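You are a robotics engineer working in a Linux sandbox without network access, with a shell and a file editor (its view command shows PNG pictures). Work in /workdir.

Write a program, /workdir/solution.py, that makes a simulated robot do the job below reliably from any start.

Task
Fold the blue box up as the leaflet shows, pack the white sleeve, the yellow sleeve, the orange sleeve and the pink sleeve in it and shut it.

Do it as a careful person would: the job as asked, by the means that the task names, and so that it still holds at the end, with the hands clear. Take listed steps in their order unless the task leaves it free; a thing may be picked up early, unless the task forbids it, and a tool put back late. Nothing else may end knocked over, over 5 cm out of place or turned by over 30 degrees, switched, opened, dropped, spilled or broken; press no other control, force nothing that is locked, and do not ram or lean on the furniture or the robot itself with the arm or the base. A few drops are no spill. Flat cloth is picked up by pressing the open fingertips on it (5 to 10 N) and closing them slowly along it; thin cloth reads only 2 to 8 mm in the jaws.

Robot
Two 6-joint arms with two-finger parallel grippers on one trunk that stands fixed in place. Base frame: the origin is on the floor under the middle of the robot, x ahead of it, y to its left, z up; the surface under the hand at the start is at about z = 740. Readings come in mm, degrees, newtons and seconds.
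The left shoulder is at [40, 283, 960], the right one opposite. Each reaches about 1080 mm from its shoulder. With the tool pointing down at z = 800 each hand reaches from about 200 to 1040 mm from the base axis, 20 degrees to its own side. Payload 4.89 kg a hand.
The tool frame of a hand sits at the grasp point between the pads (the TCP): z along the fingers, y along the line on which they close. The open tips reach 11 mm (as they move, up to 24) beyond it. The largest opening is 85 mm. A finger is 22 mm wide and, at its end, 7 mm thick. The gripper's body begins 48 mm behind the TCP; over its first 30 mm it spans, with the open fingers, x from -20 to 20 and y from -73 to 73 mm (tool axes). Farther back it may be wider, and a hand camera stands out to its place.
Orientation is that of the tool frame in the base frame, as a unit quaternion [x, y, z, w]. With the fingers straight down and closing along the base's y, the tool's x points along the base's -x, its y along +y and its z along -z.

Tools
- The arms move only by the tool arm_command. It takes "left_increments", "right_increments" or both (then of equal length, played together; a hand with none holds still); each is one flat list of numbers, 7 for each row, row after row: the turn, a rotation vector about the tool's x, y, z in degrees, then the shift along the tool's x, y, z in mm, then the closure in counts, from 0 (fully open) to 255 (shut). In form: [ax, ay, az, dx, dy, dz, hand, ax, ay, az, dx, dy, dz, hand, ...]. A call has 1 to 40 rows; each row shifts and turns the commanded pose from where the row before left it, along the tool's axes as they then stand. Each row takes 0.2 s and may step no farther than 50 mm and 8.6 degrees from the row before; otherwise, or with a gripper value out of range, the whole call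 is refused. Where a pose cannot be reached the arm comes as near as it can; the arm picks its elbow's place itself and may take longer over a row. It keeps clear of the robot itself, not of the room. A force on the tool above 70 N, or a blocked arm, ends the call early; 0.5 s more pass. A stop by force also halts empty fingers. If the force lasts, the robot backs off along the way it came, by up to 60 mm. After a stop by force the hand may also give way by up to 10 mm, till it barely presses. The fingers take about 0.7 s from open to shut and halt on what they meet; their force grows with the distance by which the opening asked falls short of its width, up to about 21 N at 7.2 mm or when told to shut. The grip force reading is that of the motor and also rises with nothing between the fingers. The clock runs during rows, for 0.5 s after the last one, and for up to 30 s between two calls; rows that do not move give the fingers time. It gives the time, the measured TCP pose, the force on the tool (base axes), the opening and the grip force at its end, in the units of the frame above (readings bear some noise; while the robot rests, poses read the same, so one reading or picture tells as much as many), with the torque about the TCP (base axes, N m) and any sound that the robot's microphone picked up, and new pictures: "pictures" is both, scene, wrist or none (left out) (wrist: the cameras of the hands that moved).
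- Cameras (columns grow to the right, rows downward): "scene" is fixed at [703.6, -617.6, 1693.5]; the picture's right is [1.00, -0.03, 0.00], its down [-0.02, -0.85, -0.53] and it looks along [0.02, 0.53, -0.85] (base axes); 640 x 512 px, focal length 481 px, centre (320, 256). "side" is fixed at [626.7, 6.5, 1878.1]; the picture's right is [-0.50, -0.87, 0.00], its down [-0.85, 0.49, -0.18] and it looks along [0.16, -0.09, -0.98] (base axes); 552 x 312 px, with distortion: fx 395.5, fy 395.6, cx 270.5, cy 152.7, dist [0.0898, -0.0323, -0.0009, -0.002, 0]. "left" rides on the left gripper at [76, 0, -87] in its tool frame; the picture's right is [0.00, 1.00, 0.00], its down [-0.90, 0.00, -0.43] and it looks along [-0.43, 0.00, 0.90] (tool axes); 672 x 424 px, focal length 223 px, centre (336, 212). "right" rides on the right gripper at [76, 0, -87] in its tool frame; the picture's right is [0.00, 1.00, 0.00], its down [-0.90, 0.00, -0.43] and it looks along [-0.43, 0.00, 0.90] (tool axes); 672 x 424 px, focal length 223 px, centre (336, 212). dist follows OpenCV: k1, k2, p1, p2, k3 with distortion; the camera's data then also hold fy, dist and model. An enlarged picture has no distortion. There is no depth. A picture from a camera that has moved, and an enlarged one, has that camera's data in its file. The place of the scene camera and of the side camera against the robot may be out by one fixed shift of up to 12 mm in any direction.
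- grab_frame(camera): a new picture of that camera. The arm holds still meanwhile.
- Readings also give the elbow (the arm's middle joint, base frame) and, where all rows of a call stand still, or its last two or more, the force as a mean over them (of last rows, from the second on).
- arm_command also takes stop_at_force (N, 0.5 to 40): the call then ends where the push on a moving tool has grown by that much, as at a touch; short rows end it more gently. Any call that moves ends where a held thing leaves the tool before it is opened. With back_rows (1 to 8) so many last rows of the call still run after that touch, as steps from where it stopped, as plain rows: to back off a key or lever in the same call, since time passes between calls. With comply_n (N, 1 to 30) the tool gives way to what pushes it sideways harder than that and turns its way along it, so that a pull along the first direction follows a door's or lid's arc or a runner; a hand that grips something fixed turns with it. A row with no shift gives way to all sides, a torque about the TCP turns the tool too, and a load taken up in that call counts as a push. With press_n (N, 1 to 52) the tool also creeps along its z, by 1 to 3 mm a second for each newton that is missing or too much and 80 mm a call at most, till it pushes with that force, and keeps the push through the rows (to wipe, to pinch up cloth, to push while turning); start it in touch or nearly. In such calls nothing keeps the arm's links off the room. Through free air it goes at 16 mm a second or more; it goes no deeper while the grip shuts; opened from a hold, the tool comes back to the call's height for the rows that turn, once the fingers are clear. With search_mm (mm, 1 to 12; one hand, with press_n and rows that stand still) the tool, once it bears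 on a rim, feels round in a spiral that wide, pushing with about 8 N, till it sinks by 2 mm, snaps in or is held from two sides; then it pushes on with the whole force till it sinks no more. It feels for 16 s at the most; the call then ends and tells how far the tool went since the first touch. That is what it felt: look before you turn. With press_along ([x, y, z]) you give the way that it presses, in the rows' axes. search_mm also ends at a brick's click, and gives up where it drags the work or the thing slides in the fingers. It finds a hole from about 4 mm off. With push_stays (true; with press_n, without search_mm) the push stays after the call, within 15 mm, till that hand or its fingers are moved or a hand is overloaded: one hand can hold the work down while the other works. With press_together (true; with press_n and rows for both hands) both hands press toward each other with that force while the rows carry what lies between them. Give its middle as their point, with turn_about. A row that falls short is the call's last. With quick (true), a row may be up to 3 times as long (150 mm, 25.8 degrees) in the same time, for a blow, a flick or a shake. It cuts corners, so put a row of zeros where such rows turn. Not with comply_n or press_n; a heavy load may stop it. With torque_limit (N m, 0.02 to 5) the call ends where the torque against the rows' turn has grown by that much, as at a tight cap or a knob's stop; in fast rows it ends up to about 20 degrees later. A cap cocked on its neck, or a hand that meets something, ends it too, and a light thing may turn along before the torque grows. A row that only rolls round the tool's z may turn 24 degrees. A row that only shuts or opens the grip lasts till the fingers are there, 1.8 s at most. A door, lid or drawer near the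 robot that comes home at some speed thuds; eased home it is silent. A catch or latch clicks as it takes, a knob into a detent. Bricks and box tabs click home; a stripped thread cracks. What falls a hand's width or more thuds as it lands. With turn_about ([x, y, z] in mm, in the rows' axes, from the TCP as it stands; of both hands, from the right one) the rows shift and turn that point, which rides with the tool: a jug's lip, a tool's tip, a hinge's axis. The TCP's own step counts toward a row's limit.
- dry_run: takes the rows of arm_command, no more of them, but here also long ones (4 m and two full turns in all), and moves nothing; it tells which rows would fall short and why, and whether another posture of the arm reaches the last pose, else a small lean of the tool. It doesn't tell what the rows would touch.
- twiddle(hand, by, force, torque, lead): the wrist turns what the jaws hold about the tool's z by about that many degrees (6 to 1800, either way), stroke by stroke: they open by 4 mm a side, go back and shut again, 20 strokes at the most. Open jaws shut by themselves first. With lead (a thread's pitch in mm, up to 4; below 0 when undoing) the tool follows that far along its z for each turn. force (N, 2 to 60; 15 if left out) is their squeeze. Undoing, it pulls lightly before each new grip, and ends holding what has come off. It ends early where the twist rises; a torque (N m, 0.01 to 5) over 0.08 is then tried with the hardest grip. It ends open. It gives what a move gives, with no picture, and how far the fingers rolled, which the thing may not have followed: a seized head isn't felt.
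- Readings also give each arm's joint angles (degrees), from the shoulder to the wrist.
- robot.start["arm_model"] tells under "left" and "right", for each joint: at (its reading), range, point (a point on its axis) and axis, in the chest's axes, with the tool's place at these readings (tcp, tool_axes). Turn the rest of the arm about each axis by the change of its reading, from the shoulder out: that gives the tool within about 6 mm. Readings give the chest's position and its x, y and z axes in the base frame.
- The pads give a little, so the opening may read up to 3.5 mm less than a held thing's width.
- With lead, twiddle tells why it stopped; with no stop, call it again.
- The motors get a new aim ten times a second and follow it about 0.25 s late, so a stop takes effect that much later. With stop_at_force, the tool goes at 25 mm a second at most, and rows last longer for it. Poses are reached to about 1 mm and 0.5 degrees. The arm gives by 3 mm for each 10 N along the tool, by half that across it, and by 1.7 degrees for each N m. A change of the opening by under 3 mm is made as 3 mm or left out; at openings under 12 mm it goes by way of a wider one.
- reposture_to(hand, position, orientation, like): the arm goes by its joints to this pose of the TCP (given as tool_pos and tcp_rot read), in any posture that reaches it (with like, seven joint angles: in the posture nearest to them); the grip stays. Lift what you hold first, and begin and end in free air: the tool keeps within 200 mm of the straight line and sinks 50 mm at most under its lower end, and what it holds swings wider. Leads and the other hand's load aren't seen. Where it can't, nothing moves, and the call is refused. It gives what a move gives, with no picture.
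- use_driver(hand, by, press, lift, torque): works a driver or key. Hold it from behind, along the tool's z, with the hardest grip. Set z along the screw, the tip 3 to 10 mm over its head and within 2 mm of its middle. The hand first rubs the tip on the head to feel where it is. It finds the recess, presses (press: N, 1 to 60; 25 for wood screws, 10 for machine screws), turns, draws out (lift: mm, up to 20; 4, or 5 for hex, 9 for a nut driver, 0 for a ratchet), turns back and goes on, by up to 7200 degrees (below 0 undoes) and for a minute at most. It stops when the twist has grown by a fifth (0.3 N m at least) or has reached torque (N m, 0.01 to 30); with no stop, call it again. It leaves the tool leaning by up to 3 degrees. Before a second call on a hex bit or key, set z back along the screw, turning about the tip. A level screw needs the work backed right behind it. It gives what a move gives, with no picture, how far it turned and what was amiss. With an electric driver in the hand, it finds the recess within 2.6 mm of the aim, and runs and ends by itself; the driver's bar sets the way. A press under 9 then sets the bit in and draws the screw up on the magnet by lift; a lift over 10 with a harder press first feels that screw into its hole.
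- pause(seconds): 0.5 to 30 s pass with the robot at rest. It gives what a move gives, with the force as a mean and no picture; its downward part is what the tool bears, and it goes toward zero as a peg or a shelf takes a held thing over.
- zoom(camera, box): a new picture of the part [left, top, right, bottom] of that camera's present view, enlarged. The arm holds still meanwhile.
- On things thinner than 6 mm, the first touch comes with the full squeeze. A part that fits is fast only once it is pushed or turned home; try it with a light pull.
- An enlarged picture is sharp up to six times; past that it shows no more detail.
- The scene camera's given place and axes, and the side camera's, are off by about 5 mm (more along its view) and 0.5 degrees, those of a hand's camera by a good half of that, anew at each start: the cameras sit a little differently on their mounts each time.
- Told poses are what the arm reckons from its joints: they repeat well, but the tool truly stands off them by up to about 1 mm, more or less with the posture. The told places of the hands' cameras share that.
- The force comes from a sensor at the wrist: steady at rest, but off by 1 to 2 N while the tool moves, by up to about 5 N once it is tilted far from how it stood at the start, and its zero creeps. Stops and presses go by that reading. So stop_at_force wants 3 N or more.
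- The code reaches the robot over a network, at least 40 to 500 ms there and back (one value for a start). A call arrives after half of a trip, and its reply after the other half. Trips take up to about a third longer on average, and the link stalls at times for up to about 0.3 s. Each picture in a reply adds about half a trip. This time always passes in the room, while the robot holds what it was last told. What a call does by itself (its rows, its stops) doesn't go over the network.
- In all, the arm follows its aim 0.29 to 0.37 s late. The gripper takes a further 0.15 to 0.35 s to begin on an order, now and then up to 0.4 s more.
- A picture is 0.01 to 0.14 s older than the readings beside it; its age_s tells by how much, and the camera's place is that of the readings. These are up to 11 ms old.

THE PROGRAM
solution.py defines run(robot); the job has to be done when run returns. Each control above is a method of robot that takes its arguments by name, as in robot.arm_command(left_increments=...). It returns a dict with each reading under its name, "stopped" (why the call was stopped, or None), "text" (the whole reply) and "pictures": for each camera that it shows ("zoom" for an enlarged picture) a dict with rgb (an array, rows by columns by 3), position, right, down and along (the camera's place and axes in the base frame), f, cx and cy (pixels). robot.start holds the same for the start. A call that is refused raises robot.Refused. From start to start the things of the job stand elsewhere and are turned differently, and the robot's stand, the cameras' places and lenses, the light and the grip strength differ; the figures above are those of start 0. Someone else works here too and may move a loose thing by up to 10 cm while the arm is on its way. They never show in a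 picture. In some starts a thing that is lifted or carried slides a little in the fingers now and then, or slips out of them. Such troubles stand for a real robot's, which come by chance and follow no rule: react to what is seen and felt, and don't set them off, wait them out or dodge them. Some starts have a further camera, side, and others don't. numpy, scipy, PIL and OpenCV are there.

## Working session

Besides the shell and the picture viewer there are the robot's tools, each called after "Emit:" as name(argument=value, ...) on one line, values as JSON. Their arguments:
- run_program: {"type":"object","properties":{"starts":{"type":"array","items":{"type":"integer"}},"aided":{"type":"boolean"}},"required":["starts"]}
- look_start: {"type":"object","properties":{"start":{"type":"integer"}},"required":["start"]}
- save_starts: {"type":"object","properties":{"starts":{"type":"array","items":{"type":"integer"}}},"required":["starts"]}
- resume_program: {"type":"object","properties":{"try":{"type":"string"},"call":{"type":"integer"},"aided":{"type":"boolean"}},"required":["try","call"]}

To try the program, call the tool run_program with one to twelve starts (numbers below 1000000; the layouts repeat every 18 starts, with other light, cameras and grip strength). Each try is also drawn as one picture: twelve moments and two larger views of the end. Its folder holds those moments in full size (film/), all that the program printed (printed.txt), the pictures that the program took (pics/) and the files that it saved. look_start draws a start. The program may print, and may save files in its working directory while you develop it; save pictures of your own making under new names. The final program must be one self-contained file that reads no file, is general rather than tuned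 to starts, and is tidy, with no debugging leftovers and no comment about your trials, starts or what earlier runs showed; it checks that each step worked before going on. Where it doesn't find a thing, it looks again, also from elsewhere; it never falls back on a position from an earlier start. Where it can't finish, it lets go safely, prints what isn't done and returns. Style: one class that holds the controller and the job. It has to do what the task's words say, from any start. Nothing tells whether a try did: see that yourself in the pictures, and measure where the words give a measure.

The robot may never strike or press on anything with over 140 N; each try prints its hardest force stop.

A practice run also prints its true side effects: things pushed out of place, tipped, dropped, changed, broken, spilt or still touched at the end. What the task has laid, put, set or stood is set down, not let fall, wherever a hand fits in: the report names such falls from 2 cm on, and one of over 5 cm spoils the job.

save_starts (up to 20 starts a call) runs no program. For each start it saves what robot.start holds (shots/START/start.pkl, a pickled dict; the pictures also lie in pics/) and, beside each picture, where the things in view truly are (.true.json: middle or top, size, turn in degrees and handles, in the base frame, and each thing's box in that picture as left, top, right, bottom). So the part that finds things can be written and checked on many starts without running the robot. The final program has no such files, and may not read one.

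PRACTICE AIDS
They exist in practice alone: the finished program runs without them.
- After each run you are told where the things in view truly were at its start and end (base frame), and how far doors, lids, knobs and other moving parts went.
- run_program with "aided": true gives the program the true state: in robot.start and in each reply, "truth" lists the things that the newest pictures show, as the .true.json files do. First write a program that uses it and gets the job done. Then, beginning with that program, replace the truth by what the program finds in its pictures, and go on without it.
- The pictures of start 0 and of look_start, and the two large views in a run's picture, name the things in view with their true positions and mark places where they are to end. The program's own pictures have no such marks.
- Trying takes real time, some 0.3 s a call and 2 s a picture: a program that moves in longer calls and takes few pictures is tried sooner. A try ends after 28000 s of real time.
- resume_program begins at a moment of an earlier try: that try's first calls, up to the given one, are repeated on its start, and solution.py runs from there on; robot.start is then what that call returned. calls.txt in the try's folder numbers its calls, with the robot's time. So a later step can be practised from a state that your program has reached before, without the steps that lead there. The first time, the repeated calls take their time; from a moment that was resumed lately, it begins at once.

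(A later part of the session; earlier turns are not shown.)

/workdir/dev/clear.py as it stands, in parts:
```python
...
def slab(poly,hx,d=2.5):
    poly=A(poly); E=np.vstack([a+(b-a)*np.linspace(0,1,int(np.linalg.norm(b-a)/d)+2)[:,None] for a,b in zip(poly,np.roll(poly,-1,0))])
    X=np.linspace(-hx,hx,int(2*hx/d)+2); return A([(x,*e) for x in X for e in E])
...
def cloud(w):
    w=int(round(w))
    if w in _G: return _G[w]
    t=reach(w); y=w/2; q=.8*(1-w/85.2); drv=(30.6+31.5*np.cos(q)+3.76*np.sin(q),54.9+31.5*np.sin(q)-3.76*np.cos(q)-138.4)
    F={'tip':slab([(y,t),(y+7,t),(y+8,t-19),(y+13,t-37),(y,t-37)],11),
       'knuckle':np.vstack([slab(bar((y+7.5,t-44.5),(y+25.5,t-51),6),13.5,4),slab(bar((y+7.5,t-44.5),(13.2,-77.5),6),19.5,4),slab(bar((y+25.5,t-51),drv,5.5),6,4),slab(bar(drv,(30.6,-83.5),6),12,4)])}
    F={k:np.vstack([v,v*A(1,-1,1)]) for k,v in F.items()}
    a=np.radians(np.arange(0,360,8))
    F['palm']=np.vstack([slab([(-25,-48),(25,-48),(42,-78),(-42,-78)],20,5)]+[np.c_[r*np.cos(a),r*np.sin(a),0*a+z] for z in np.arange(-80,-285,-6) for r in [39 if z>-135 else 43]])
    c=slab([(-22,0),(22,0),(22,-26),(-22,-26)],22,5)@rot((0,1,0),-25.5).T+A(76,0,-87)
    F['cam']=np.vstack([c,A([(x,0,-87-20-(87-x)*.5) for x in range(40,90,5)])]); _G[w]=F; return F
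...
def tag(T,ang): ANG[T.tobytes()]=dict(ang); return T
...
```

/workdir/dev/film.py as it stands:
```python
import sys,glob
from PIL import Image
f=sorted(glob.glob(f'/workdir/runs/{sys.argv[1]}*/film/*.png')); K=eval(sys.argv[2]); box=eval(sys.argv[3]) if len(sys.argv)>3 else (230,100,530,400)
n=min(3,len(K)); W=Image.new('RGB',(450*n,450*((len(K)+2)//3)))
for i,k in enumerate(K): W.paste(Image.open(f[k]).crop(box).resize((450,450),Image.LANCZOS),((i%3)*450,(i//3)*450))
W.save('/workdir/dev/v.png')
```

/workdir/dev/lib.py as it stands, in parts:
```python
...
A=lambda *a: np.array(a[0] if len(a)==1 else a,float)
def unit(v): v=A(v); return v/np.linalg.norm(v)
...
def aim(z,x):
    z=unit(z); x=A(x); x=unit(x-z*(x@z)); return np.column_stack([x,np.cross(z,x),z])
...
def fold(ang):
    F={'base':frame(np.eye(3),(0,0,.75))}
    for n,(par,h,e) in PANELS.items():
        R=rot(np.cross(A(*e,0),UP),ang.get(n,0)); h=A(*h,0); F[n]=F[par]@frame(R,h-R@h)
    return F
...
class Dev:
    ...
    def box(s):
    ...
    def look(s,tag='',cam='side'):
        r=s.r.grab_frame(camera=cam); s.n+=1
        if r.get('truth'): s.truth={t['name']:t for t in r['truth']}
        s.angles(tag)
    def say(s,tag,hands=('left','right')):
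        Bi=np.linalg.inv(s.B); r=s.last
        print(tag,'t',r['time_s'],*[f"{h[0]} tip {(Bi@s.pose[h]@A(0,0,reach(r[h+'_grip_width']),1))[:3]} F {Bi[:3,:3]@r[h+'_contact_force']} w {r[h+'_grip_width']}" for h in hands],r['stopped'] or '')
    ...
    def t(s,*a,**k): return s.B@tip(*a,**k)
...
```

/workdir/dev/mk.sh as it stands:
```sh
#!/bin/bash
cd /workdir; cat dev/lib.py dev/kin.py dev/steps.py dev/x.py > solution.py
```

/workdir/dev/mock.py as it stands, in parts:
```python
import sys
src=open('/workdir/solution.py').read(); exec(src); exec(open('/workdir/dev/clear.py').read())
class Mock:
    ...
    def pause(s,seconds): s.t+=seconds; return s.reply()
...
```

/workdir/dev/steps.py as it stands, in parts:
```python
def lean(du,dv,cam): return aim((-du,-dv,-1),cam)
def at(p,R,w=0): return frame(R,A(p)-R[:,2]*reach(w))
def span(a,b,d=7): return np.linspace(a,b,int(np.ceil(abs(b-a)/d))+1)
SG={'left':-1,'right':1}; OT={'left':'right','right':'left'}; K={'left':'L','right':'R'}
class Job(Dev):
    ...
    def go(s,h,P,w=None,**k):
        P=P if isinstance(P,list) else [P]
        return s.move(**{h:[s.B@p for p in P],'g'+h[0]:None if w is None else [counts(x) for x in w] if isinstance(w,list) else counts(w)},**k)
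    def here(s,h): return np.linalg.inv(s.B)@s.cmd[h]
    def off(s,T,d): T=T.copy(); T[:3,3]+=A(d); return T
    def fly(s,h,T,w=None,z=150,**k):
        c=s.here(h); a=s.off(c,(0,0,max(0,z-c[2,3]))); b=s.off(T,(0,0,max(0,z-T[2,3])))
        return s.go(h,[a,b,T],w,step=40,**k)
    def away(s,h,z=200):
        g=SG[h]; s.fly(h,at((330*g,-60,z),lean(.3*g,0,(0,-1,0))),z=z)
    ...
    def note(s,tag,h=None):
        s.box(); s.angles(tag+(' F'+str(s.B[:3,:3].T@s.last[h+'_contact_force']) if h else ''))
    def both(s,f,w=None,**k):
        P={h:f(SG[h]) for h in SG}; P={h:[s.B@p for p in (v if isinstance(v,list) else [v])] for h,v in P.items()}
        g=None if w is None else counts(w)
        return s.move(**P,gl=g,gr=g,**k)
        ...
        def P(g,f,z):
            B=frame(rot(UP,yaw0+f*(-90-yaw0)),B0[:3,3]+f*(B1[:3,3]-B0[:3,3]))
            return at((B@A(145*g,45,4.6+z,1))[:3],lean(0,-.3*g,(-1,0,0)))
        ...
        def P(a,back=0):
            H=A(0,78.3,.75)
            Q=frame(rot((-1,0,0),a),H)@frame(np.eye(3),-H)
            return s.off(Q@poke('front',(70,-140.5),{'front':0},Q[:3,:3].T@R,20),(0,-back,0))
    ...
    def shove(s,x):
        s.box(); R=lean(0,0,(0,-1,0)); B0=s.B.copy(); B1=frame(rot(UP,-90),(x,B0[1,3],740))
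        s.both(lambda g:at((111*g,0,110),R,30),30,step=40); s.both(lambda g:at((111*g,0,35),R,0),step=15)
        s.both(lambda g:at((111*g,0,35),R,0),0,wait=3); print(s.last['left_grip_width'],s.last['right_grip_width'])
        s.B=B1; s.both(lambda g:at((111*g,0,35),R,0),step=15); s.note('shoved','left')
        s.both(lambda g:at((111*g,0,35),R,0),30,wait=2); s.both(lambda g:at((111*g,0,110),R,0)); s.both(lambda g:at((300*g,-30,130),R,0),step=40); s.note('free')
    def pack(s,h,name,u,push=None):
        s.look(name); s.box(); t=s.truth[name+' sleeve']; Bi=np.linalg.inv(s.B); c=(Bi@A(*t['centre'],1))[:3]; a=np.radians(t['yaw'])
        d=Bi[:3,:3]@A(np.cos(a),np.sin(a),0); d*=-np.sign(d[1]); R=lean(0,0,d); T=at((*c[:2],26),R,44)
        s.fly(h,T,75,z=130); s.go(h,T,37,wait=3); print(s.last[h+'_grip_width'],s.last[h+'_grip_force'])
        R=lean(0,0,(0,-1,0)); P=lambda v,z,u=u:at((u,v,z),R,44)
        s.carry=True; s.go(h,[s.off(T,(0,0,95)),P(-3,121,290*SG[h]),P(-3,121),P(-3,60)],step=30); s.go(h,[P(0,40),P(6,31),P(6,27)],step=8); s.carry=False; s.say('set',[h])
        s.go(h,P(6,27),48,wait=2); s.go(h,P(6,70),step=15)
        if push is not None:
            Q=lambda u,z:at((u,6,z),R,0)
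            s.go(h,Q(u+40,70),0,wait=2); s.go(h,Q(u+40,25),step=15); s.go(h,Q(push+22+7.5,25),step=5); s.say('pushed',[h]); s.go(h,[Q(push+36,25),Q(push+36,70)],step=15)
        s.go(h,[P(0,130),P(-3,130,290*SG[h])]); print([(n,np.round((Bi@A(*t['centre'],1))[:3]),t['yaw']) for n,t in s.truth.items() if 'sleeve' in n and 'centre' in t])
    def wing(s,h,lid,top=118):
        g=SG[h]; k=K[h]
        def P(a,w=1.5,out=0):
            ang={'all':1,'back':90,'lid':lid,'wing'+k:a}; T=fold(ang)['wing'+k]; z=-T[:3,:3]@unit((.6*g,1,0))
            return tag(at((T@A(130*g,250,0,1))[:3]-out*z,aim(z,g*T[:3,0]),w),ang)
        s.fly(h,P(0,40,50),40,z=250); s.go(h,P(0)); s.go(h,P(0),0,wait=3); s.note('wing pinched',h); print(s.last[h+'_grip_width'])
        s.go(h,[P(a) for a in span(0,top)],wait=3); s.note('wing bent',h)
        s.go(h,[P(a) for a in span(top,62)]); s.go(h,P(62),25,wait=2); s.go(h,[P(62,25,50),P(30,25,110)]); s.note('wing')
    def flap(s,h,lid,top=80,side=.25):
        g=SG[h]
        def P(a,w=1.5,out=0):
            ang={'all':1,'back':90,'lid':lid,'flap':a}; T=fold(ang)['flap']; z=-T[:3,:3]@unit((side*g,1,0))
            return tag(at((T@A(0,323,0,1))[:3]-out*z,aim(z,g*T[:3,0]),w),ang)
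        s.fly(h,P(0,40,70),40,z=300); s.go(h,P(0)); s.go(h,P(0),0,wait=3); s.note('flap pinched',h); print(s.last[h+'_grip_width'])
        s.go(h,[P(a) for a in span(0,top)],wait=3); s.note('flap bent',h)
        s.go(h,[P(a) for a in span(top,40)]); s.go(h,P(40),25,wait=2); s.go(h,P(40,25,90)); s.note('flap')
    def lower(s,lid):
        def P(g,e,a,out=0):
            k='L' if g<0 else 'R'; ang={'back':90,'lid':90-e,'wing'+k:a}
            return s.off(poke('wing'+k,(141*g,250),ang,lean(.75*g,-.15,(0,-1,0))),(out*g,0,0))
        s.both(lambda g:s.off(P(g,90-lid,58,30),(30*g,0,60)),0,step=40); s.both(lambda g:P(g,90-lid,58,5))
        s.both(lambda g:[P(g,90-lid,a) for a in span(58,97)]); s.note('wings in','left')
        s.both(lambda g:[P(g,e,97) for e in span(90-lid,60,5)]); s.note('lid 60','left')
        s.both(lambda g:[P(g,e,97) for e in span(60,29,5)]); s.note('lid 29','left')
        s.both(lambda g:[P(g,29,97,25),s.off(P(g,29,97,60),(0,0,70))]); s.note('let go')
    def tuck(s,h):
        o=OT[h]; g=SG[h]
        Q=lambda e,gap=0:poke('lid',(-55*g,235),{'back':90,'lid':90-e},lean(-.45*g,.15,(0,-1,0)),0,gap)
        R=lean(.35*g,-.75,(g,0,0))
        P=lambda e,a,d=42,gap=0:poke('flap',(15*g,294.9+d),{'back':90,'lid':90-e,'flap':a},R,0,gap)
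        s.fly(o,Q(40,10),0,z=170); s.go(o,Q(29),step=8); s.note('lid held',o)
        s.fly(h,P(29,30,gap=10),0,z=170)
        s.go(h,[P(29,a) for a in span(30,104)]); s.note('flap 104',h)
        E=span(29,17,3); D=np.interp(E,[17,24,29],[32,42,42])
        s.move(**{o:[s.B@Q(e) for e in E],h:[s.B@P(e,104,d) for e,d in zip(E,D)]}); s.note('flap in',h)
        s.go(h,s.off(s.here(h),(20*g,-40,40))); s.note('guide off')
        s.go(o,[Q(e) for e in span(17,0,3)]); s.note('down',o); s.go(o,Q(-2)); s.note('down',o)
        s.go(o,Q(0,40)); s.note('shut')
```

```bash
cd /workdir && python3 - <<'E'
s=open('dev/steps.py').read()
i=s.index("    def pack(s,h,name,u,push=None):"); j=s.index("    def wing(s,h")
s=s[:i]+'''    def pack(s,h,name,u):
        for k in range(2):
            s.look(name); t=s.truth[name+' sleeve']; Bi=np.linalg.inv(s.B); c=(Bi@A(*t['centre'],1))[:3]; a=np.radians(t['yaw'])
            d=Bi[:3,:3]@A(np.cos(a),np.sin(a),0); d*=-np.sign(d[1]); R=lean(0,0,d); T=at((*c[:2],27),R,44)
            s.fly(h,s.off(T,(0,0,60)),80,z=130 if k==0 else 0)
        s.go(h,T); s.go(h,T,37,wait=3); print(s.last[h+'_grip_width'],s.last[h+'_grip_force'])
        R=lean(0,0,(0,-1,0)); P=lambda v,z,u=u:at((u,v,z),R,44)
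        s.carry=True; s.go(h,[s.off(T,(0,0,95)),P(-3,121,290*SG[h]),P(-3,121),P(-3,62)],step=30); s.go(h,[P(0,41),P(6,32),P(6,28)],step=8); s.carry=False; s.say('set',[h])
        s.go(h,P(6,28),48,wait=2); s.go(h,P(6,70),step=15)
        if name=='orange':
            Q=lambda u,z:at((u,6,z),R,0)
            s.go(h,Q(85,70),0,wait=2); s.go(h,Q(85,25),step=15); s.go(h,Q(40,25),step=6); s.say('pushed',[h]); s.go(h,[Q(48,25),Q(48,70)],step=15)
        s.go(h,[P(0,130),P(-3,130,290*SG[h])]); print([(n[0],np.round((Bi@A(*t['centre'],1))[:3]),t['yaw']) for n,t in s.truth.items() if 'sleeve' in n and 'centre' in t])
    def steady(s,h):
        R=lean(0,0,(0,-1,0)); T=at((111*SG[h],0,50),R,0); s.fly(h,T,26,z=110); s.go(h,T,0,wait=3)
    def unsteady(s,h):
        s.go(h,s.here(h),26,wait=2); s.go(h,s.off(s.here(h),(0,0,60))); s.away(h,130)
'''+s[j:]
open('dev/steps.py','w').write(s)
E
cat > dev/x.py <<'E'
def run(robot):
    s=Job(robot); s.box(); s.shove(620)
    s.pack('left','white',-68); s.pack('left','yellow',-10); s.steady('left')
    s.pack('right','orange',48); s.pack('right','pink',67.5); s.unsteady('left'); s.look('packed'); s.box()
    s.wing('left',6); s.wing('right',6); s.away('left'); s.flap('right',0); s.away('right'); s.look('creased')
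E
bash dev/mk.sh
```

```text
(no output)
```

Emit:
resume_program(try="025_start9", call=107, aided=true)

```text
start 9: the program ran to its end; ended at 460 s after 85 calls; force stops 0; side effects: none; picture: runs/028_start9/film.png
truly, at the start (base frame, mm): blue box middle [679.0, 78.0, 741.0], turned -73.0 degrees; white sleeve middle [864.0, 447.0, 762.0], turned -123.0 degrees; blue box inside top [683.0, 79.0, 742.0], turned -73.0 degrees; yellow sleeve middle [688.0, 434.0, 762.0], turned -12.0 degrees; orange sleeve middle [734.0, -260.0, 762.0], turned -132.0 degrees; pink sleeve middle [576.0, -350.0, 762.0], turned -8.0 degrees; blue box right front ear middle [618.0, -93.0, 741.0], turned to -0.0 degrees (shut 90.0, open 0.0); blue box front wall middle [574.0, 47.0, 741.0], turned to 0.0 degrees (shut 90.0, open 0.0); blue box left inner wall middle [619.0, 280.0, 741.0], turned to 0.0 degrees (shut 90.0, open 0.0); blue box right wall top middle [730.0, -92.0, 741.0], turned to 0.0 degrees (shut 90.0, open 0.0); blue box right outer wall middle [720.0, -60.0, 741.0], turned to 0.0 degrees (shut 90.0, open 0.0); blue box right inner wall middle [739.0, -124.0, 741.0], turned to 0.0 degrees (shut 90.0, open 0.0); blue box left wall top middle [628.0, 249.0, 741.0], turned to 0.0 degrees (shut 90.0, open 0.0); blue box left front ear middle [533.0, 188.0, 741.0], turned to -0.0 degrees (shut 90.0, open 0.0); blue box left outer wall middle [638.0, 217.0, 741.0], turned to 0.0 degrees (shut 90.0, open 0.0); blue box left back ear middle [740.0, 250.0, 741.0], turned to 0.0 degrees (shut 90.0, open 0.0)
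truly, at the end (base frame, mm): blue box middle [629.0, 91.0, 741.0], turned -87.0 degrees; white sleeve middle [625.0, 173.0, 764.0], turned -179.0 degrees; blue box inside top [633.0, 92.0, 742.0], turned -87.0 degrees; yellow sleeve middle [620.0, 129.0, 764.0], turned 1.0 degrees; orange sleeve middle [640.0, 86.0, 764.0], turned -179.0 degrees; pink sleeve middle [633.0, 24.0, 764.0], turned 3.0 degrees; blue box left lid wing middle [679.0, 211.0, 884.0], turned to 61.2 degrees (shut 90.0, open 0.0); blue box right lid wing middle [689.0, -12.0, 884.0], turned to 86.3 degrees (shut 90.0, open 0.0); blue box left wall top middle [623.0, 203.0, 803.0], turned to 89.5 degrees (shut 90.0, open 0.0); blue box right wall top middle [636.0, -20.0, 803.0], turned to 88.9 degrees (shut 90.0, open 0.0); blue box left outer wall middle [623.0, 205.0, 772.0], turned to 89.6 degrees (shut 90.0, open 0.0); blue box right outer wall middle [636.0, -22.0, 772.0], turned to 89.6 degrees (shut 90.0, open 0.0); blue box left inner wall middle [623.0, 200.0, 772.0], turned to 89.8 degrees (shut 90.0, open 0.0); blue box right inner wall middle [636.0, -17.0, 773.0], turned to 90.4 degrees (shut 90.0, open 0.0); blue box right back ear middle [679.0, -17.0, 771.0], turned to 89.7 degrees (shut 90.0, open 0.0); blue box tuck flap middle [686.0, 95.0, 979.0], turned to 38.0 degrees (shut 90.0, open 0.0)
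truly, parts that move: blue box right front ear turns from 90 (shut) to 0 (open) degrees: -0 at the start, -0 to -0 on the way, -0 at the end; blue box front wall turns from 90 (shut) to 0 (open) degrees: 0 at the start, 0 to 89.5 on the way, 89.5 at the end; blue box left inner wall turns from 90 (shut) to 0 (open) degrees: 0 at the start, 0 to 90.3 on the way, 89.8 at the end; blue box right wall top turns from 90 (shut) to 0 (open) degrees: 0 at the start, 0 to 89.3 on the way, 88.9 at the end; blue box right outer wall turns from 90 (shut) to 0 (open) degrees: 0 at the start, 0 to 89.9 on the way, 89.6 at the end; blue box right inner wall turns from 90 (shut) to 0 (open) degrees: 0 at the start, 0 to 91.1 on the way, 90.4 at the end; blue box left wall top turns from 90 (shut) to 0 (open) degrees: 0 at the start, 0 to 91.1 on the way, 89.5 at the end; blue box left front ear turns from 90 (shut) to 0 (open) degrees: -0 at the start, -0 to -0 on the way, -0 at the end
741.0] -89.0 0 back=89 front=89 bearL=90 innerL=90 outerL=90 topL=91 lid=7 topR=89 | t 342.1 n 34
43.7 21.3
set t 355.3 r tip [46.4  2.2 38.3] F [  4.3 -13.7  21.3] w 43.7 
pushed t 364.9 r tip [40.2  4.  24.9] F [ 1.8 -0.   0.1] w 0.0 
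[('w', array([-82.,   3.,  24.]), 179.0), ('y', array([-39.,  -3.,  24.]), -1.0), ('o', array([ 6., 14., 24.]), 179.0), ('p', array([438., -46.,  22.]), -8.0)]
pink | [623.0, 89.0, 741.0] -89.0 0 back=89 front=89 bearL=90 innerL=90 wingL=-1 outerL=90 topL=90 lid=5 wingR=76 topR=89 | t 369.5 n 47
pink | [623.0, 89.0, 741.0] -89.0 0 back=89 front=89 bearL=90 innerL=90 wingL=-1 outerL=90 topL=90 lid=5 topR=89 | t 372.4 n 49
43.7 22.2
set t 384.4 r tip [67.3  4.3 28.7] F [ 0.5 -0.1  2.8] w 43.7 
[('w', array([-82.,   3.,  24.]), 179.0), ('y', array([-38.,  -3.,  24.]), -1.0), ('o', array([ 6., 14., 24.]), 179.0), ('p', array([68.,  4., 24.]), 0.0)]
packed | [623.0, 89.0, 741.0] -89.0 0 bearL=90 innerL=90 wingL=-1 outerL=90 topL=90 bearR=90 innerR=90 wingR=86 outerR=90 topR=89 | t 396.0 n 61
wing pinched F[-0.7  3.4 -0.3] | [623.0, 89.0, 741.0] -89.0 0 bearL=90 innerL=90 outerL=90 topL=90 lid=6 wingR=86 outerR=90 topR=89 | t 404.2 n 64
1.9
wing bent F[-2.6 -2.6  0.7] | [626.0, 90.0, 741.0] -88.0 0 back=90 bearL=90 innerL=90 wingL=117 outerL=90 topL=90 lid=5 wingR=86 topR=89 | t 409.2 n 65
wing | [627.0, 90.0, 741.0] -87.0 0 wingL=61 outerL=90 topL=90 lid=5 bearR=90 innerR=90 wingR=86 outerR=90 topR=89 | t 416.0 n 68
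wing pinched F[ 0.3 -0.1  0. ] | [627.0, 90.0, 741.0] -87.0 0 back=90 wingL=61 topL=90 lid=5 bearR=90 innerR=90 wingR=86 outerR=90 topR=89 | t 423.8 n 71
0.0
wing bent F[ 1.  -0.4  1.7] | [627.0, 90.0, 741.0] -87.0 0 back=90 front=90 wingL=61 lid=2 bearR=90 innerR=90 wingR=133 outerR=90 topR=89 | t 428.8 n 72
wing | [627.0, 90.0, 741.0] -87.0 0 innerL=90 wingL=61 outerL=90 topL=90 lid=5 innerR=90 wingR=86 outerR=90 topR=89 | t 435.4 n 75
flap pinched F[0.  0.3 0. ] | [627.0, 90.0, 741.0] -87.0 0 back=90 bearL=90 wingL=61 topL=90 bearR=90 innerR=90 wingR=86 topR=89 | t 445.5 n 79
1.9
flap bent F[ 1.1 -2.4  2.3] | [629.0, 91.0, 741.0] -87.0 0 back=89 front=90 wingL=61 topL=90 lid=3 bearR=90 innerR=90 wingR=86 topR=89 flap=77 | t 449.5 n 80
flap | [629.0, 91.0, 741.0] -87.0 0 front=90 wingL=61 outerL=90 topL=90 lid=3 innerR=90 wingR=86 outerR=90 topR=89 flap=38 | t 454.9 n 83
creased | [629.0, 91.0, 741.0] -87.0 0 bearL=90 innerL=90 wingL=61 outerL=90 topL=90 bearR=90 innerR=90 wingR=86 outerR=90 topR=89 | t 459.3 n 85
```

```bash
cd /workdir && head -22 runs/028*/printed.txt | cut -c1-220; ls runs/028*/film; python3 dev/film.py 028 3,4,5,6,7,11
```

```text
   ! 276.7 taken
6.5 6.5
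shoved F[-0.4 -0.5 -0.2] | [620.0, 89.0, 741.0] -90.0 0 bearL=90 innerL=89 outerL=90 topL=91 bearR=90 innerR=91 wingR=1 outerR=90 topR=89 | t 285.4 n 4
free | [620.0, 89.0, 741.0] -90.0 0 bearL=90 innerL=89 outerL=90 topL=90 bearR=90 innerR=90 wingR=1 outerR=90 topR=89 | t 290.0 n 7
white | [620.0, 89.0, 741.0] -90.0 0 bearL=90 innerL=89 outerL=90 topL=90 bearR=90 innerR=90 wingR=1 outerR=90 topR=89 | t 290.0 n 8
white | [620.0, 89.0, 741.0] -90.0 0 front=89 bearL=90 lid=7 bearR=90 innerR=90 wingR=1 outerR=90 topR=89 | t 293.8 n 10
43.1 21.6
set t 306.3 l tip [-68.3   6.2  28.5] F [-0.2 -0.1 -1.2] w 43.1 
[('w', array([-69.,   6.,  24.]), -179.0), ('y', array([-345.,   70.,   22.]), -12.0), ('o', array([349., 113.,  22.]), -132.0), ('p', array([438., -46.,  22.]), -8.0)]
yellow | [620.0, 90.0, 741.0] -90.0 0 bearL=90 innerL=89 outerL=90 topL=90 bearR=90 innerR=90 wingR=1 outerR=90 topR=89 | t 312.5 n 19
yellow | [620.0, 90.0, 741.0] -90.0 0 bearL=90 innerL=89 outerL=90 topL=90 bearR=90 innerR=90 wingR=1 outerR=90 topR=89 | t 315.2 n 21
43.7 22.1
set t 327.1 l tip [-11.    7.   28.5] F [ 0.4 -0.2 -1.2] w 43.7 
[('w', array([-72.,   6.,  24.]), -179.0), ('y', array([-10.,   8.,  24.]), 0.0), ('o', array([349., 113.,  22.]), -132.0), ('p', array([438., -46.,  22.]), -8.0)]
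orange | [620.0, 88.0, 741.0] -89.0 0 back=89 front=89 bearL=90 innerL=90 outerL=90 topL=91 lid=7 wingR=1 topR=89 | t 338.7 n 32
orange | [621.0, 88.0, 741.0] -89.0 0 back=89 front=89 bearL=90 innerL=90 outerL=90 topL=91 lid=7 topR=89 | t 342.1 n 34
43.7 21.3
set t 355.3 r tip [46.4  2.2 38.3] F [  4.3 -13.7  21.3] w 43.7 
pushed t 364.9 r tip [40.2  4.  24.9] F [ 1.8 -0.   0.1] w 0.0 
[('w', array([-82.,   3.,  24.]), 179.0), ('y', array([-39.,  -3.,  24.]), -1.0), ('o', array([ 6., 14., 24.]), 179.0), ('p', array([438., -46.,  22.]), -8.0)]
pink | [623.0, 89.0, 741.0] -89.0 0 back=89 front=89 bearL=90 innerL=90 wingL=-1 outerL=90 topL=90 lid=5 wingR=76 topR=89 | t 369.5 n 47
pink | [623.0, 89.0, 741.0] -89.0 0 back=89 front=89 bearL=90 innerL=90 wingL=-1 outerL=90 topL=90 lid=5 topR=89 | t 372.4 n 49
00_277s.png
01_277s.png
02_294s.png
03_309s.png
04_327s.png
05_345s.png
06_365s.png
07_384s.png
08_409s.png
09_431s.png
10_455s.png
11_460s.png
```

View /workdir/dev/v.png

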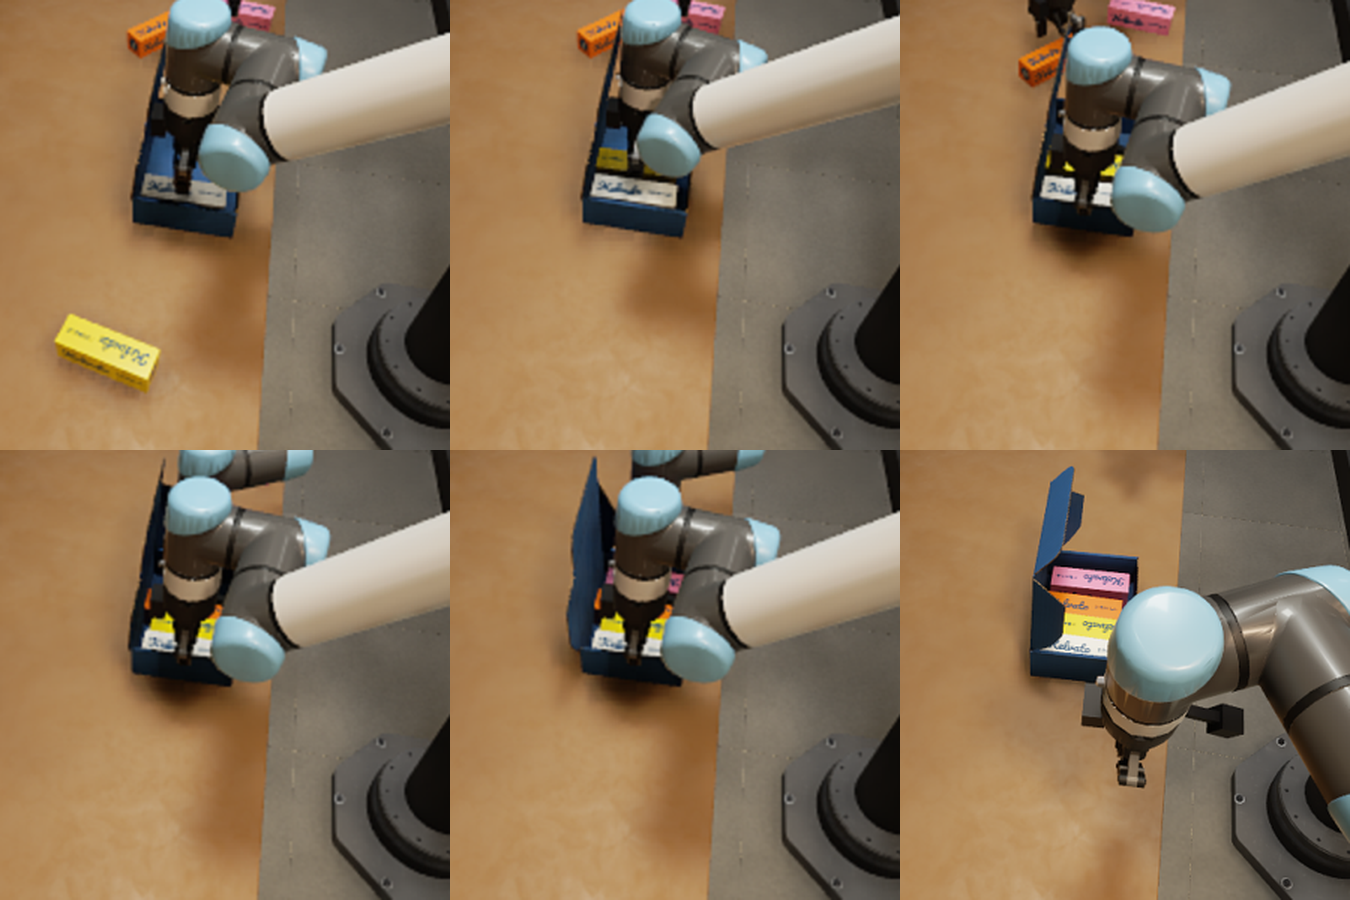

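```bash
cd /workdir && cat > dev/x.py <<'E'
def run(robot):
    s=Job(robot); s.box(); s.lower(3); s.tuck('right'); s.away('left'); s.away('right'); s.r.pause(seconds=20); s.look('end'); s.look('end','scene')
E
bash dev/mk.sh; tail -1 runs/028*/calls.txt
```

```text
192 459.4 s grab_frame
```

Emit:
resume_program(try="028_start9", call=192, aided=true)

```text
start 9: the program ran to its end; ended at 519 s after 20 calls; force stops 0; side effects: none; picture: runs/029_start9/film.png
truly, at the start (base frame, mm): blue box middle [679.0, 78.0, 741.0], turned -73.0 degrees; white sleeve middle [864.0, 447.0, 762.0], turned -123.0 degrees; blue box inside top [683.0, 79.0, 742.0], turned -73.0 degrees; yellow sleeve middle [688.0, 434.0, 762.0], turned -12.0 degrees; orange sleeve middle [734.0, -260.0, 762.0], turned -132.0 degrees; pink sleeve middle [576.0, -350.0, 762.0], turned -8.0 degrees; blue box right front ear middle [618.0, -93.0, 741.0], turned to -0.0 degrees (shut 90.0, open 0.0); blue box front wall middle [574.0, 47.0, 741.0], turned to 0.0 degrees (shut 90.0, open 0.0); blue box left inner wall middle [619.0, 280.0, 741.0], turned to 0.0 degrees (shut 90.0, open 0.0); blue box right wall top middle [730.0, -92.0, 741.0], turned to 0.0 degrees (shut 90.0, open 0.0); blue box right outer wall middle [720.0, -60.0, 741.0], turned to 0.0 degrees (shut 90.0, open 0.0); blue box right inner wall middle [739.0, -124.0, 741.0], turned to 0.0 degrees (shut 90.0, open 0.0); blue box left wall top middle [628.0, 249.0, 741.0], turned to 0.0 degrees (shut 90.0, open 0.0); blue box left front ear middle [533.0, 188.0, 741.0], turned to -0.0 degrees (shut 90.0, open 0.0); blue box left outer wall middle [638.0, 217.0, 741.0], turned to 0.0 degrees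 (shut 90.0, open 0.0); blue box left back ear middle [740.0, 250.0, 741.0], turned to 0.0 degrees (shut 90.0, open 0.0)
truly, at the end (base frame, mm): blue box middle [649.0, 72.0, 741.0], turned -97.0 degrees; white sleeve middle [660.0, 156.0, 764.0], turned 173.0 degrees; blue box inside top [653.0, 72.0, 742.0], turned -97.0 degrees; yellow sleeve middle [648.0, 111.0, 764.0], turned -8.0 degrees; orange sleeve middle [659.0, 65.0, 764.0], turned 173.0 degrees; pink sleeve middle [652.0, 5.0, 764.0], turned -7.0 degrees; blue box left lid wing middle [702.0, 184.0, 877.0], turned to 61.3 degrees (shut 90.0, open 0.0); blue box right lid wing middle [674.0, -38.0, 877.0], turned to 86.2 degrees (shut 90.0, open 0.0); blue box right wall top middle [636.0, -38.0, 803.0], turned to 88.9 degrees (shut 90.0, open 0.0); blue box left wall top middle [661.0, 183.0, 803.0], turned to 89.2 degrees (shut 90.0, open 0.0); blue box right outer wall middle [636.0, -40.0, 772.0], turned to 89.6 degrees (shut 90.0, open 0.0); blue box left outer wall middle [661.0, 185.0, 772.0], turned to 89.6 degrees (shut 90.0, open 0.0); blue box right inner wall middle [636.0, -35.0, 773.0], turned to 90.4 degrees (shut 90.0, open 0.0); blue box left inner wall middle [661.0, 180.0, 773.0], turned to 90.1 degrees (shut 90.0, open 0.0); blue box right back ear middle [679.0, -43.0, 771.0], turned to 89.7 degrees (shut 90.0, open 0.0); blue box tuck flap middle [674.0, 70.0, 974.0], turned to 28.2 degrees (shut 90.0, open 0.0)
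truly, parts that move: blue box right front ear turns from 90 (shut) to 0 (open) degrees: -0 at the start, -0 to -0 on the way, -0 at the end; blue box front wall turns from 90 (shut) to 0 (open) degrees: 0 at the start, 0 to 89.5 on the way, 89.5 at the end; blue box left inner wall turns from 90 (shut) to 0 (open) degrees: 0 at the start, 0 to 90.3 on the way, 90.1 at the end; blue box right wall top turns from 90 (shut) to 0 (open) degrees: 0 at the start, 0 to 89.3 on the way, 88.9 at the end; blue box right outer wall turns from 90 (shut) to 0 (open) degrees: 0 at the start, 0 to 89.9 on the way, 89.6 at the end; blue box right inner wall turns from 90 (shut) to 0 (open) degrees: 0 at the start, 0 to 91.1 on the way, 90.4 at the end; blue box left wall top turns from 90 (shut) to 0 (open) degrees: 0 at the start, 0 to 91.1 on the way, 89.2 at the end; blue box left front ear turns from 90 (shut) to 0 (open) degrees: -0 at the start, -0 to -0 on the way, -0 at the end
   ! 459.4 taken
wings in F[-1.   2.5 -0.6] | [629.0, 91.0, 741.0] -87.0 0 bearL=90 wingL=95 topL=90 lid=4 bearR=90 innerR=90 wingR=95 outerR=90 topR=89 flap=38 | t 464.9 n 3
lid 60 F[-0.2  3.4  0.1] | [629.0, 91.0, 741.0] -87.0 0 bearL=90 innerL=90 wingL=61 outerL=90 topL=90 bearR=90 innerR=90 wingR=86 outerR=90 topR=89 | t 467.1 n 4
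lid 29 F[-0.6  2.6  0. ] | [629.0, 91.0, 741.0] -87.0 0 bearL=90 innerL=90 wingL=61 outerL=90 topL=90 bearR=90 innerR=90 wingR=86 outerR=90 topR=89 | t 469.5 n 5
let go | [629.0, 91.0, 741.0] -87.0 0 bearL=90 innerL=90 wingL=61 outerL=90 topL=90 bearR=90 innerR=90 wingR=86 outerR=90 topR=89 | t 471.1 n 6
lid held F[-0.9  2.8 -0.5] | [635.0, 78.0, 741.0] -92.0 0 front=90 bearL=90 innerL=90 wingL=60 outerL=90 topL=90 lid=4 wingR=86 topR=89 flap=39 | t 474.8 n 8
flap 104 F[ 0.8 -0.3  1. ] | [635.0, 78.0, 741.0] -92.0 0 front=90 bearL=90 innerL=90 wingL=60 outerL=90 topL=90 lid=4 innerR=90 topR=89 flap=39 | t 482.4 n 10
flap in F[ 0.  -0.8  1.3] | [636.0, 74.0, 741.0] -93.0 0 front=90 bearL=90 innerL=90 wingL=86 outerL=90 topL=90 lid=10 innerR=90 topR=89 flap=31 | t 485.1 n 11
guide off | [636.0, 74.0, 741.0] -93.0 0 back=85 front=90 bearL=90 innerL=90 wingL=86 outerL=90 topL=90 lid=10 topR=89 flap=31 | t 486.3 n 12
down F[ -2.9 -13.6  39.5] | [644.0, 73.0, 766.0] -94.0 19 back=85 front=90 bearL=90 innerL=90 wingL=93 outerL=90 topL=89 lid=43 topR=89 flap=15 | t 488.5 n 13
down F[ -4.6 -13.5  39.9] | [652.0, 72.0, 765.0] -96.0 18 back=85 front=90 bearL=90 innerL=90 wingL=93 outerL=90 topL=89 lid=43 topR=89 flap=14 | t 489.5 n 14
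shut | [649.0, 72.0, 741.0] -96.0 0 back=85 front=90 bearL=90 innerL=90 wingL=98 outerL=90 topL=89 lid=8 topR=89 flap=28 | t 490.7 n 15
end | [649.0, 72.0, 741.0] -97.0 0 bearL=90 innerL=90 wingL=61 outerL=90 topL=89 bearR=90 innerR=90 wingR=86 outerR=90 topR=89 | t 498.1 n 18
end | [649.0, 72.0, 741.0] -97.0 0 bearL=90 innerL=90 wingL=61 outerL=90 topL=89 bearR=90 innerR=90 wingR=86 outerR=90 topR=89 | t 498.1 n 19
```

```bash
cd /workdir && python3 - <<'E'
s=open('dev/steps.py').read()
i=s.index("    def lower(s,lid):"); j=s.index("    def tuck(s,h")
s=s[:i]+'''    def fork(s,g,e,out=0,back=0,w=50):
        ang={'all':1,'back':90,'lid':90-e,'wing'+'LR'[g>0]:90-np.clip(out*1.6,0,30)}; T=fold(ang)['lid']; l=T[:3,1]; n=-T[:3,2]; o=A(g,0,0)
        q=unit(n+o); t=np.radians(np.interp(e,[25,90],[65,30])); z=-q*np.sin(t)-l*np.cos(t); x=l*np.sin(t)-q*np.cos(t)
        p=(T@A(105*g,255,0,1))[:3]+q*(-w/2+11*np.cos(t)+1)+o*(out-2)+n*back
        return tag(at(p,aim(z,x),w),ang)
    def lower(s,lid):
        P=s.fork; e=90-lid
        s.both(lambda g:s.off(P(g,e,90,8),(0,0,30)),50,step=40); s.both(lambda g:P(g,e,25,8))
        s.both(lambda g:P(g,e,0,8),step=8); s.note('wings in','left')
        s.both(lambda g:[P(g,x) for x in span(e,60,5)]); s.note('lid 60','left')
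        s.both(lambda g:[P(g,x) for x in span(60,27,5)]); s.note('lid 27','left')
        s.both(lambda g:[P(g,27,15,15),P(g,27,70,60)]); s.note('let go')
'''+s[j:]
open('dev/steps.py','w').write(s)
s=open('dev/clear.py').read()
s=s.replace("slab([(y,t),(y+7,t),(y+8,t-19),(y+13,t-37),(y,t-37)],11)","slab([(y,t),(y+7,t),(y+12,t-19),(y+16,t-37),(y,t-37)],11)")
open('dev/clear.py','w').write(s)
E
cat > dev/x.py <<'E'
REST={'back':90,'front':90,'lid':3,'flap':38,'wingL':60,'wingR':60,**{n+k:90 for n in('fear','bear','outer','top','inner') for k in'LR'}}
def mock(s):
    s.B[0,3]=s.edge; s.edge=430; s.r.edge=430; s.away('left'); s.away('right'); s.lower(3)
    for h in SG: s.rest['lid']=3; s.go(h,[s.fork(SG[h],87,90,8)]); s.go(h,[s.fork(SG[h],87,25,8),s.fork(SG[h],87,0,8)]+[s.fork(SG[h],e) for e in span(87,27)])
def run(robot):
    s=Job(robot); s.box(); s.lower(3); s.tuck('right'); s.away('left'); s.away('right'); s.r.pause(seconds=20); s.look('end'); s.look('end','scene')
E
bash dev/mk.sh; python3 dev/mock.py 620,660 | cut -c1-260
```

```text
EDGE 620
   c mock for h in SG: s.rest['lid']=3; s.go(h,[s.fork( :: r.tip/wingR=2@90
   c mock for h in SG: s.rest['lid']=3; s.go(h,[s.fork( :: l.tip/lid=-1@60 l.tip/wingL=-1@60 l.knuckle/lid=-1@60 l.knuckle/flap=-1@60 l.knuckle/wingL=-1@60 l.palm/wingL=-1@60
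   c mock for h in SG: s.rest['lid']=3; s.go(h,[s.fork( :: l.knuckle/wingL=-1@90 l.palm/wingL=-1@90 l.knuckle/flap=-1@90 l.knuckle/lid=-1@90 l.tip/wingL=-1@90 l.tip/lid=-1@90
time 25.999999999999954
EDGE 660
   c mock for h in SG: s.rest['lid']=3; s.go(h,[s.fork( :: r.tip/wingR=2@90
   c mock for h in SG: s.rest['lid']=3; s.go(h,[s.fork( :: l.tip/lid=-1@60 l.tip/wingL=-1@60 l.knuckle/lid=-1@60 l.knuckle/flap=-1@60 l.knuckle/wingL=-1@60 l.palm/wingL=-1@60
   c mock for h in SG: s.rest['lid']=3; s.go(h,[s.fork( :: l.knuckle/wingL=-1@90 l.palm/wingL=-1@90 l.knuckle/flap=-1@90 l.knuckle/lid=-1@90 l.tip/wingL=-1@90 l.tip/lid=-1@90
time 25.999999999999954
```

Emit:
resume_program(try="028_start9", call=192, aided=true)

```text
start 9: the program ran to its end; ended at 522 s after 20 calls; force stops 0; side effects: none; picture: runs/030_start9/film.png
truly, at the start (base frame, mm): blue box middle [679.0, 78.0, 741.0], turned -73.0 degrees; white sleeve middle [864.0, 447.0, 762.0], turned -123.0 degrees; blue box inside top [683.0, 79.0, 742.0], turned -73.0 degrees; yellow sleeve middle [688.0, 434.0, 762.0], turned -12.0 degrees; orange sleeve middle [734.0, -260.0, 762.0], turned -132.0 degrees; pink sleeve middle [576.0, -350.0, 762.0], turned -8.0 degrees; blue box right front ear middle [618.0, -93.0, 741.0], turned to -0.0 degrees (shut 90.0, open 0.0); blue box front wall middle [574.0, 47.0, 741.0], turned to 0.0 degrees (shut 90.0, open 0.0); blue box left inner wall middle [619.0, 280.0, 741.0], turned to 0.0 degrees (shut 90.0, open 0.0); blue box right wall top middle [730.0, -92.0, 741.0], turned to 0.0 degrees (shut 90.0, open 0.0); blue box right outer wall middle [720.0, -60.0, 741.0], turned to 0.0 degrees (shut 90.0, open 0.0); blue box right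 inner wall middle [739.0, -124.0, 741.0], turned to 0.0 degrees (shut 90.0, open 0.0); blue box left wall top middle [628.0, 249.0, 741.0], turned to 0.0 degrees (shut 90.0, open 0.0); blue box left front ear middle [533.0, 188.0, 741.0], turned to -0.0 degrees (shut 90.0, open 0.0); blue box left outer wall middle [638.0, 217.0, 741.0], turned to 0.0 degrees (shut 90.0, open 0.0); blue box left back ear middle [740.0, 250.0, 741.0], turned to 0.0 degrees (shut 90.0, open 0.0)
truly, at the end (base frame, mm): white sleeve middle [667.0, 115.0, 764.0], turned 173.0 degrees; yellow sleeve middle [655.0, 72.0, 764.0], turned -7.0 degrees; orange sleeve middle [666.0, 26.0, 764.0], turned 172.0 degrees; pink sleeve middle [649.0, -31.0, 764.0], turned -8.0 degrees; blue box right wall top middle [644.0, -77.0, 803.0], turned to 88.9 degrees (shut 90.0, open 0.0); blue box left wall top middle [670.0, 144.0, 803.0], turned to 89.8 degrees (shut 90.0, open 0.0); blue box right lid wing middle [641.0, -71.0, 781.0], turned to 89.0 degrees (shut 90.0, open 0.0); blue box right outer wall middle [644.0, -79.0, 772.0], turned to 89.6 degrees (shut 90.0, open 0.0); blue box left lid wing middle [665.0, 139.0, 781.0], turned to 88.0 degrees (shut 90.0, open 0.0); blue box left outer wall middle [670.0, 146.0, 772.0], turned to 89.6 degrees (shut 90.0, open 0.0); blue box right inner wall middle [644.0, -74.0, 773.0], turned to 90.4 degrees (shut 90.0, open 0.0); blue box left inner wall middle [670.0, 142.0, 772.0], turned to 90.6 degrees (shut 90.0, open 0.0); blue box lid middle [657.0, 34.0, 805.0], turned to 88.1 degrees (shut 90.0, open 0.0); blue box tuck flap middle [558.0, 45.0, 790.0], turned to 35.2 degrees (shut 90.0, open 0.0); blue box front wall middle [579.0, 43.0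, 772.0], turned to 89.6 degrees (shut 90.0, open 0.0); blue box back wall middle [735.0, 25.0, 772.0], turned to 90.8 degrees (shut 90.0, open 0.0)
truly, parts that move: blue box right front ear turns from 90 (shut) to 0 (open) degrees: -0 at the start, -0 to -0 on the way, -0 at the end; blue box front wall turns from 90 (shut) to 0 (open) degrees: 0 at the start, 0 to 89.6 on the way, 89.6 at the end; blue box left inner wall turns from 90 (shut) to 0 (open) degrees: 0 at the start, 0 to 90.6 on the way, 90.6 at the end; blue box right wall top turns from 90 (shut) to 0 (open) degrees: 0 at the start, 0 to 88.9 on the way, 88.9 at the end; blue box right outer wall turns from 90 (shut) to 0 (open) degrees: 0 at the start, 0 to 89.6 on the way, 89.6 at the end; blue box right inner wall turns from 90 (shut) to 0 (open) degrees: 0 at the start, 0 to 90.4 on the way, 90.4 at the end; blue box left wall top turns from 90 (shut) to 0 (open) degrees: 0 at the start, 0 to 89.9 on the way, 89.8 at the end; blue box left front ear turns from 90 (shut) to 0 (open) degrees: -0 at the start, -0 to -0 on the way, -0 at the end
   ! 459.4 taken
wings in F[-1.5  2.7  0.5] | [629.0, 91.0, 741.0] -87.0 0 innerL=90 wingL=93 outerL=90 topL=90 lid=2 innerR=90 wingR=92 outerR=90 topR=89 flap=38 | t 464.9 n 3
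lid 60 F[-0.5  3.6  0.1] | [629.0, 91.0, 741.0] -87.0 0 innerL=90 wingL=92 outerL=90 topL=90 lid=28 innerR=90 wingR=92 outerR=90 topR=89 flap=38 | t 468.1 n 4
lid 27 F[-0.8  3.4 -0.3] | [629.0, 91.0, 741.0] -87.0 0 innerL=90 wingL=93 outerL=90 topL=90 lid=61 innerR=90 wingR=91 outerR=90 topR=89 flap=38 | t 470.5 n 5
let go | [628.0, 91.0, 741.0] -87.0 0 innerL=90 wingL=84 outerL=90 topL=90 lid=32 innerR=90 wingR=86 outerR=90 topR=89 flap=38 | t 472.1 n 6
lid held F[-2.9  3.1  0.5] | [640.0, 35.0, 741.0] -92.0 0 innerL=90 wingL=99 outerL=90 topL=89 lid=45 innerR=90 wingR=87 outerR=90 topR=89 flap=38 | t 477.2 n 8
flap 104 F[ 0.4 -3.6  3.6] | [651.0, 32.0, 741.0] -97.0 0 front=90 innerL=90 wingL=88 outerL=90 topL=90 lid=74 innerR=90 wingR=89 topR=89 flap=55 | t 486.0 n 10
flap in F[ 0.6 -1.4  2.6] | [657.0, 34.0, 741.0] -97.0 0 back=90 front=90 innerL=91 wingL=88 outerL=90 topL=90 lid=84 wingR=89 topR=89 flap=46 | t 488.2 n 11
guide off | [657.0, 34.0, 741.0] -97.0 0 back=90 front=90 innerL=91 wingL=88 outerL=90 topL=90 lid=84 wingR=89 topR=89 flap=39 | t 489.5 n 12
down F[-0.6  2.   3.2] | [657.0, 34.0, 741.0] -97.0 0 back=91 front=90 innerL=91 wingL=88 outerL=90 topL=90 lid=87 wingR=89 topR=89 flap=39 | t 491.7 n 13
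down F[-0.7  0.3  7.2] | [657.0, 34.0, 741.0] -97.0 0 back=91 front=90 innerL=91 wingL=88 outerL=90 topL=90 lid=88 wingR=89 topR=89 flap=36 | t 492.7 n 14
shut | [657.0, 34.0, 741.0] -97.0 0 back=91 front=90 innerL=91 wingL=88 outerL=90 topL=90 lid=88 wingR=89 topR=89 flap=35 | t 493.9 n 15
end | [657.0, 34.0, 741.0] -97.0 0 front=90 innerL=91 wingL=88 outerL=90 topL=90 lid=88 innerR=90 wingR=89 outerR=90 topR=89 flap=35 | t 501.1 n 18
end | [657.0, 34.0, 741.0] -97.0 0 front=90 innerL=91 wingL=88 outerL=90 topL=90 lid=88 innerR=90 wingR=89 outerR=90 topR=89 flap=35 | t 501.1 n 19
```

```bash
cd /workdir && python3 - <<'E'
s=open('dev/steps.py').read()
s=s.replace("""        s.both(lambda g:[P(g,27,15,15),P(g,27,70,60)]); s.note('let go')
""","")
s=s.replace("""        s.fly(o,Q(40,10),0,z=170); s.go(o,Q(29),step=8); s.note('lid held',o)
        s.fly(h,P(29,30,gap=10),0,z=170)
""","""        s.go(o,[s.fork(-g,27,15,15),s.fork(-g,27,20,50)]); s.go(o,Q(29,40),0,wait=2); s.go(o,Q(28),step=8); s.note('lid held',o)
        s.go(h,[s.fork(g,27,15,15),s.fork(g,27,40,70)]); s.note('fork off')
        s.fly(h,P(29,30,gap=10),0,z=170)
""")
open('dev/steps.py','w').write(s)
E
sed -i "s/^    for h in SG: s.rest.*/    s.rest.update(lid=61,wingL=90,wingR=90); s.tuck('right')/" dev/x.py; bash dev/mk.sh; python3 dev/mock.py 620, | cut -c1-260
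```

```text
EDGE 620
   c tuck s.go(o,[s.fork(-g,27,15,15),s.fork(-g,27,20,5 :: l.knuckle/flap=0@66 l.knuckle/wingL=-1@66 l.palm/wingL=5@66 r.knuckle/flap=0@66 r.knuckle/wingR=-1@66 r.palm/wingR=0@66 l.knuckle/lid=-1@66 r.tip/lid=0@66 r.tip/wingR=-1@66 r.knuckle/lid=-1@66
   c tuck s.go(o,[s.fork(-g,27,15,15),s.fork(-g,27,20,5 :: r.tip/lid=-1@61 r.tip/wingR=-1@61
   c tuck s.go(o,[s.fork(-g,27,15,15),s.fork(-g,27,20,5 :: r.tip/lid=-1@62 r.tip/wingR=-1@62
   c tuck s.go(h,[s.fork(g,27,15,15),s.fork(g,27,40,70) :: l.tip/lid=1@66
   c tuck s.fly(h,P(29,30,gap=10),0,z=170) :: l.tip/lid=-1@w0
   c tuck s.go(h,[P(29,a) for a in span(30,104)]); s.no :: l.tip/lid=-1@30
   c tuck s.go(h,s.off(s.here(h),(20*g,-40,40))); s.not :: r.tip/flap=-1@w0 l.tip/lid=-1@w0
time 34.799999999999955
```

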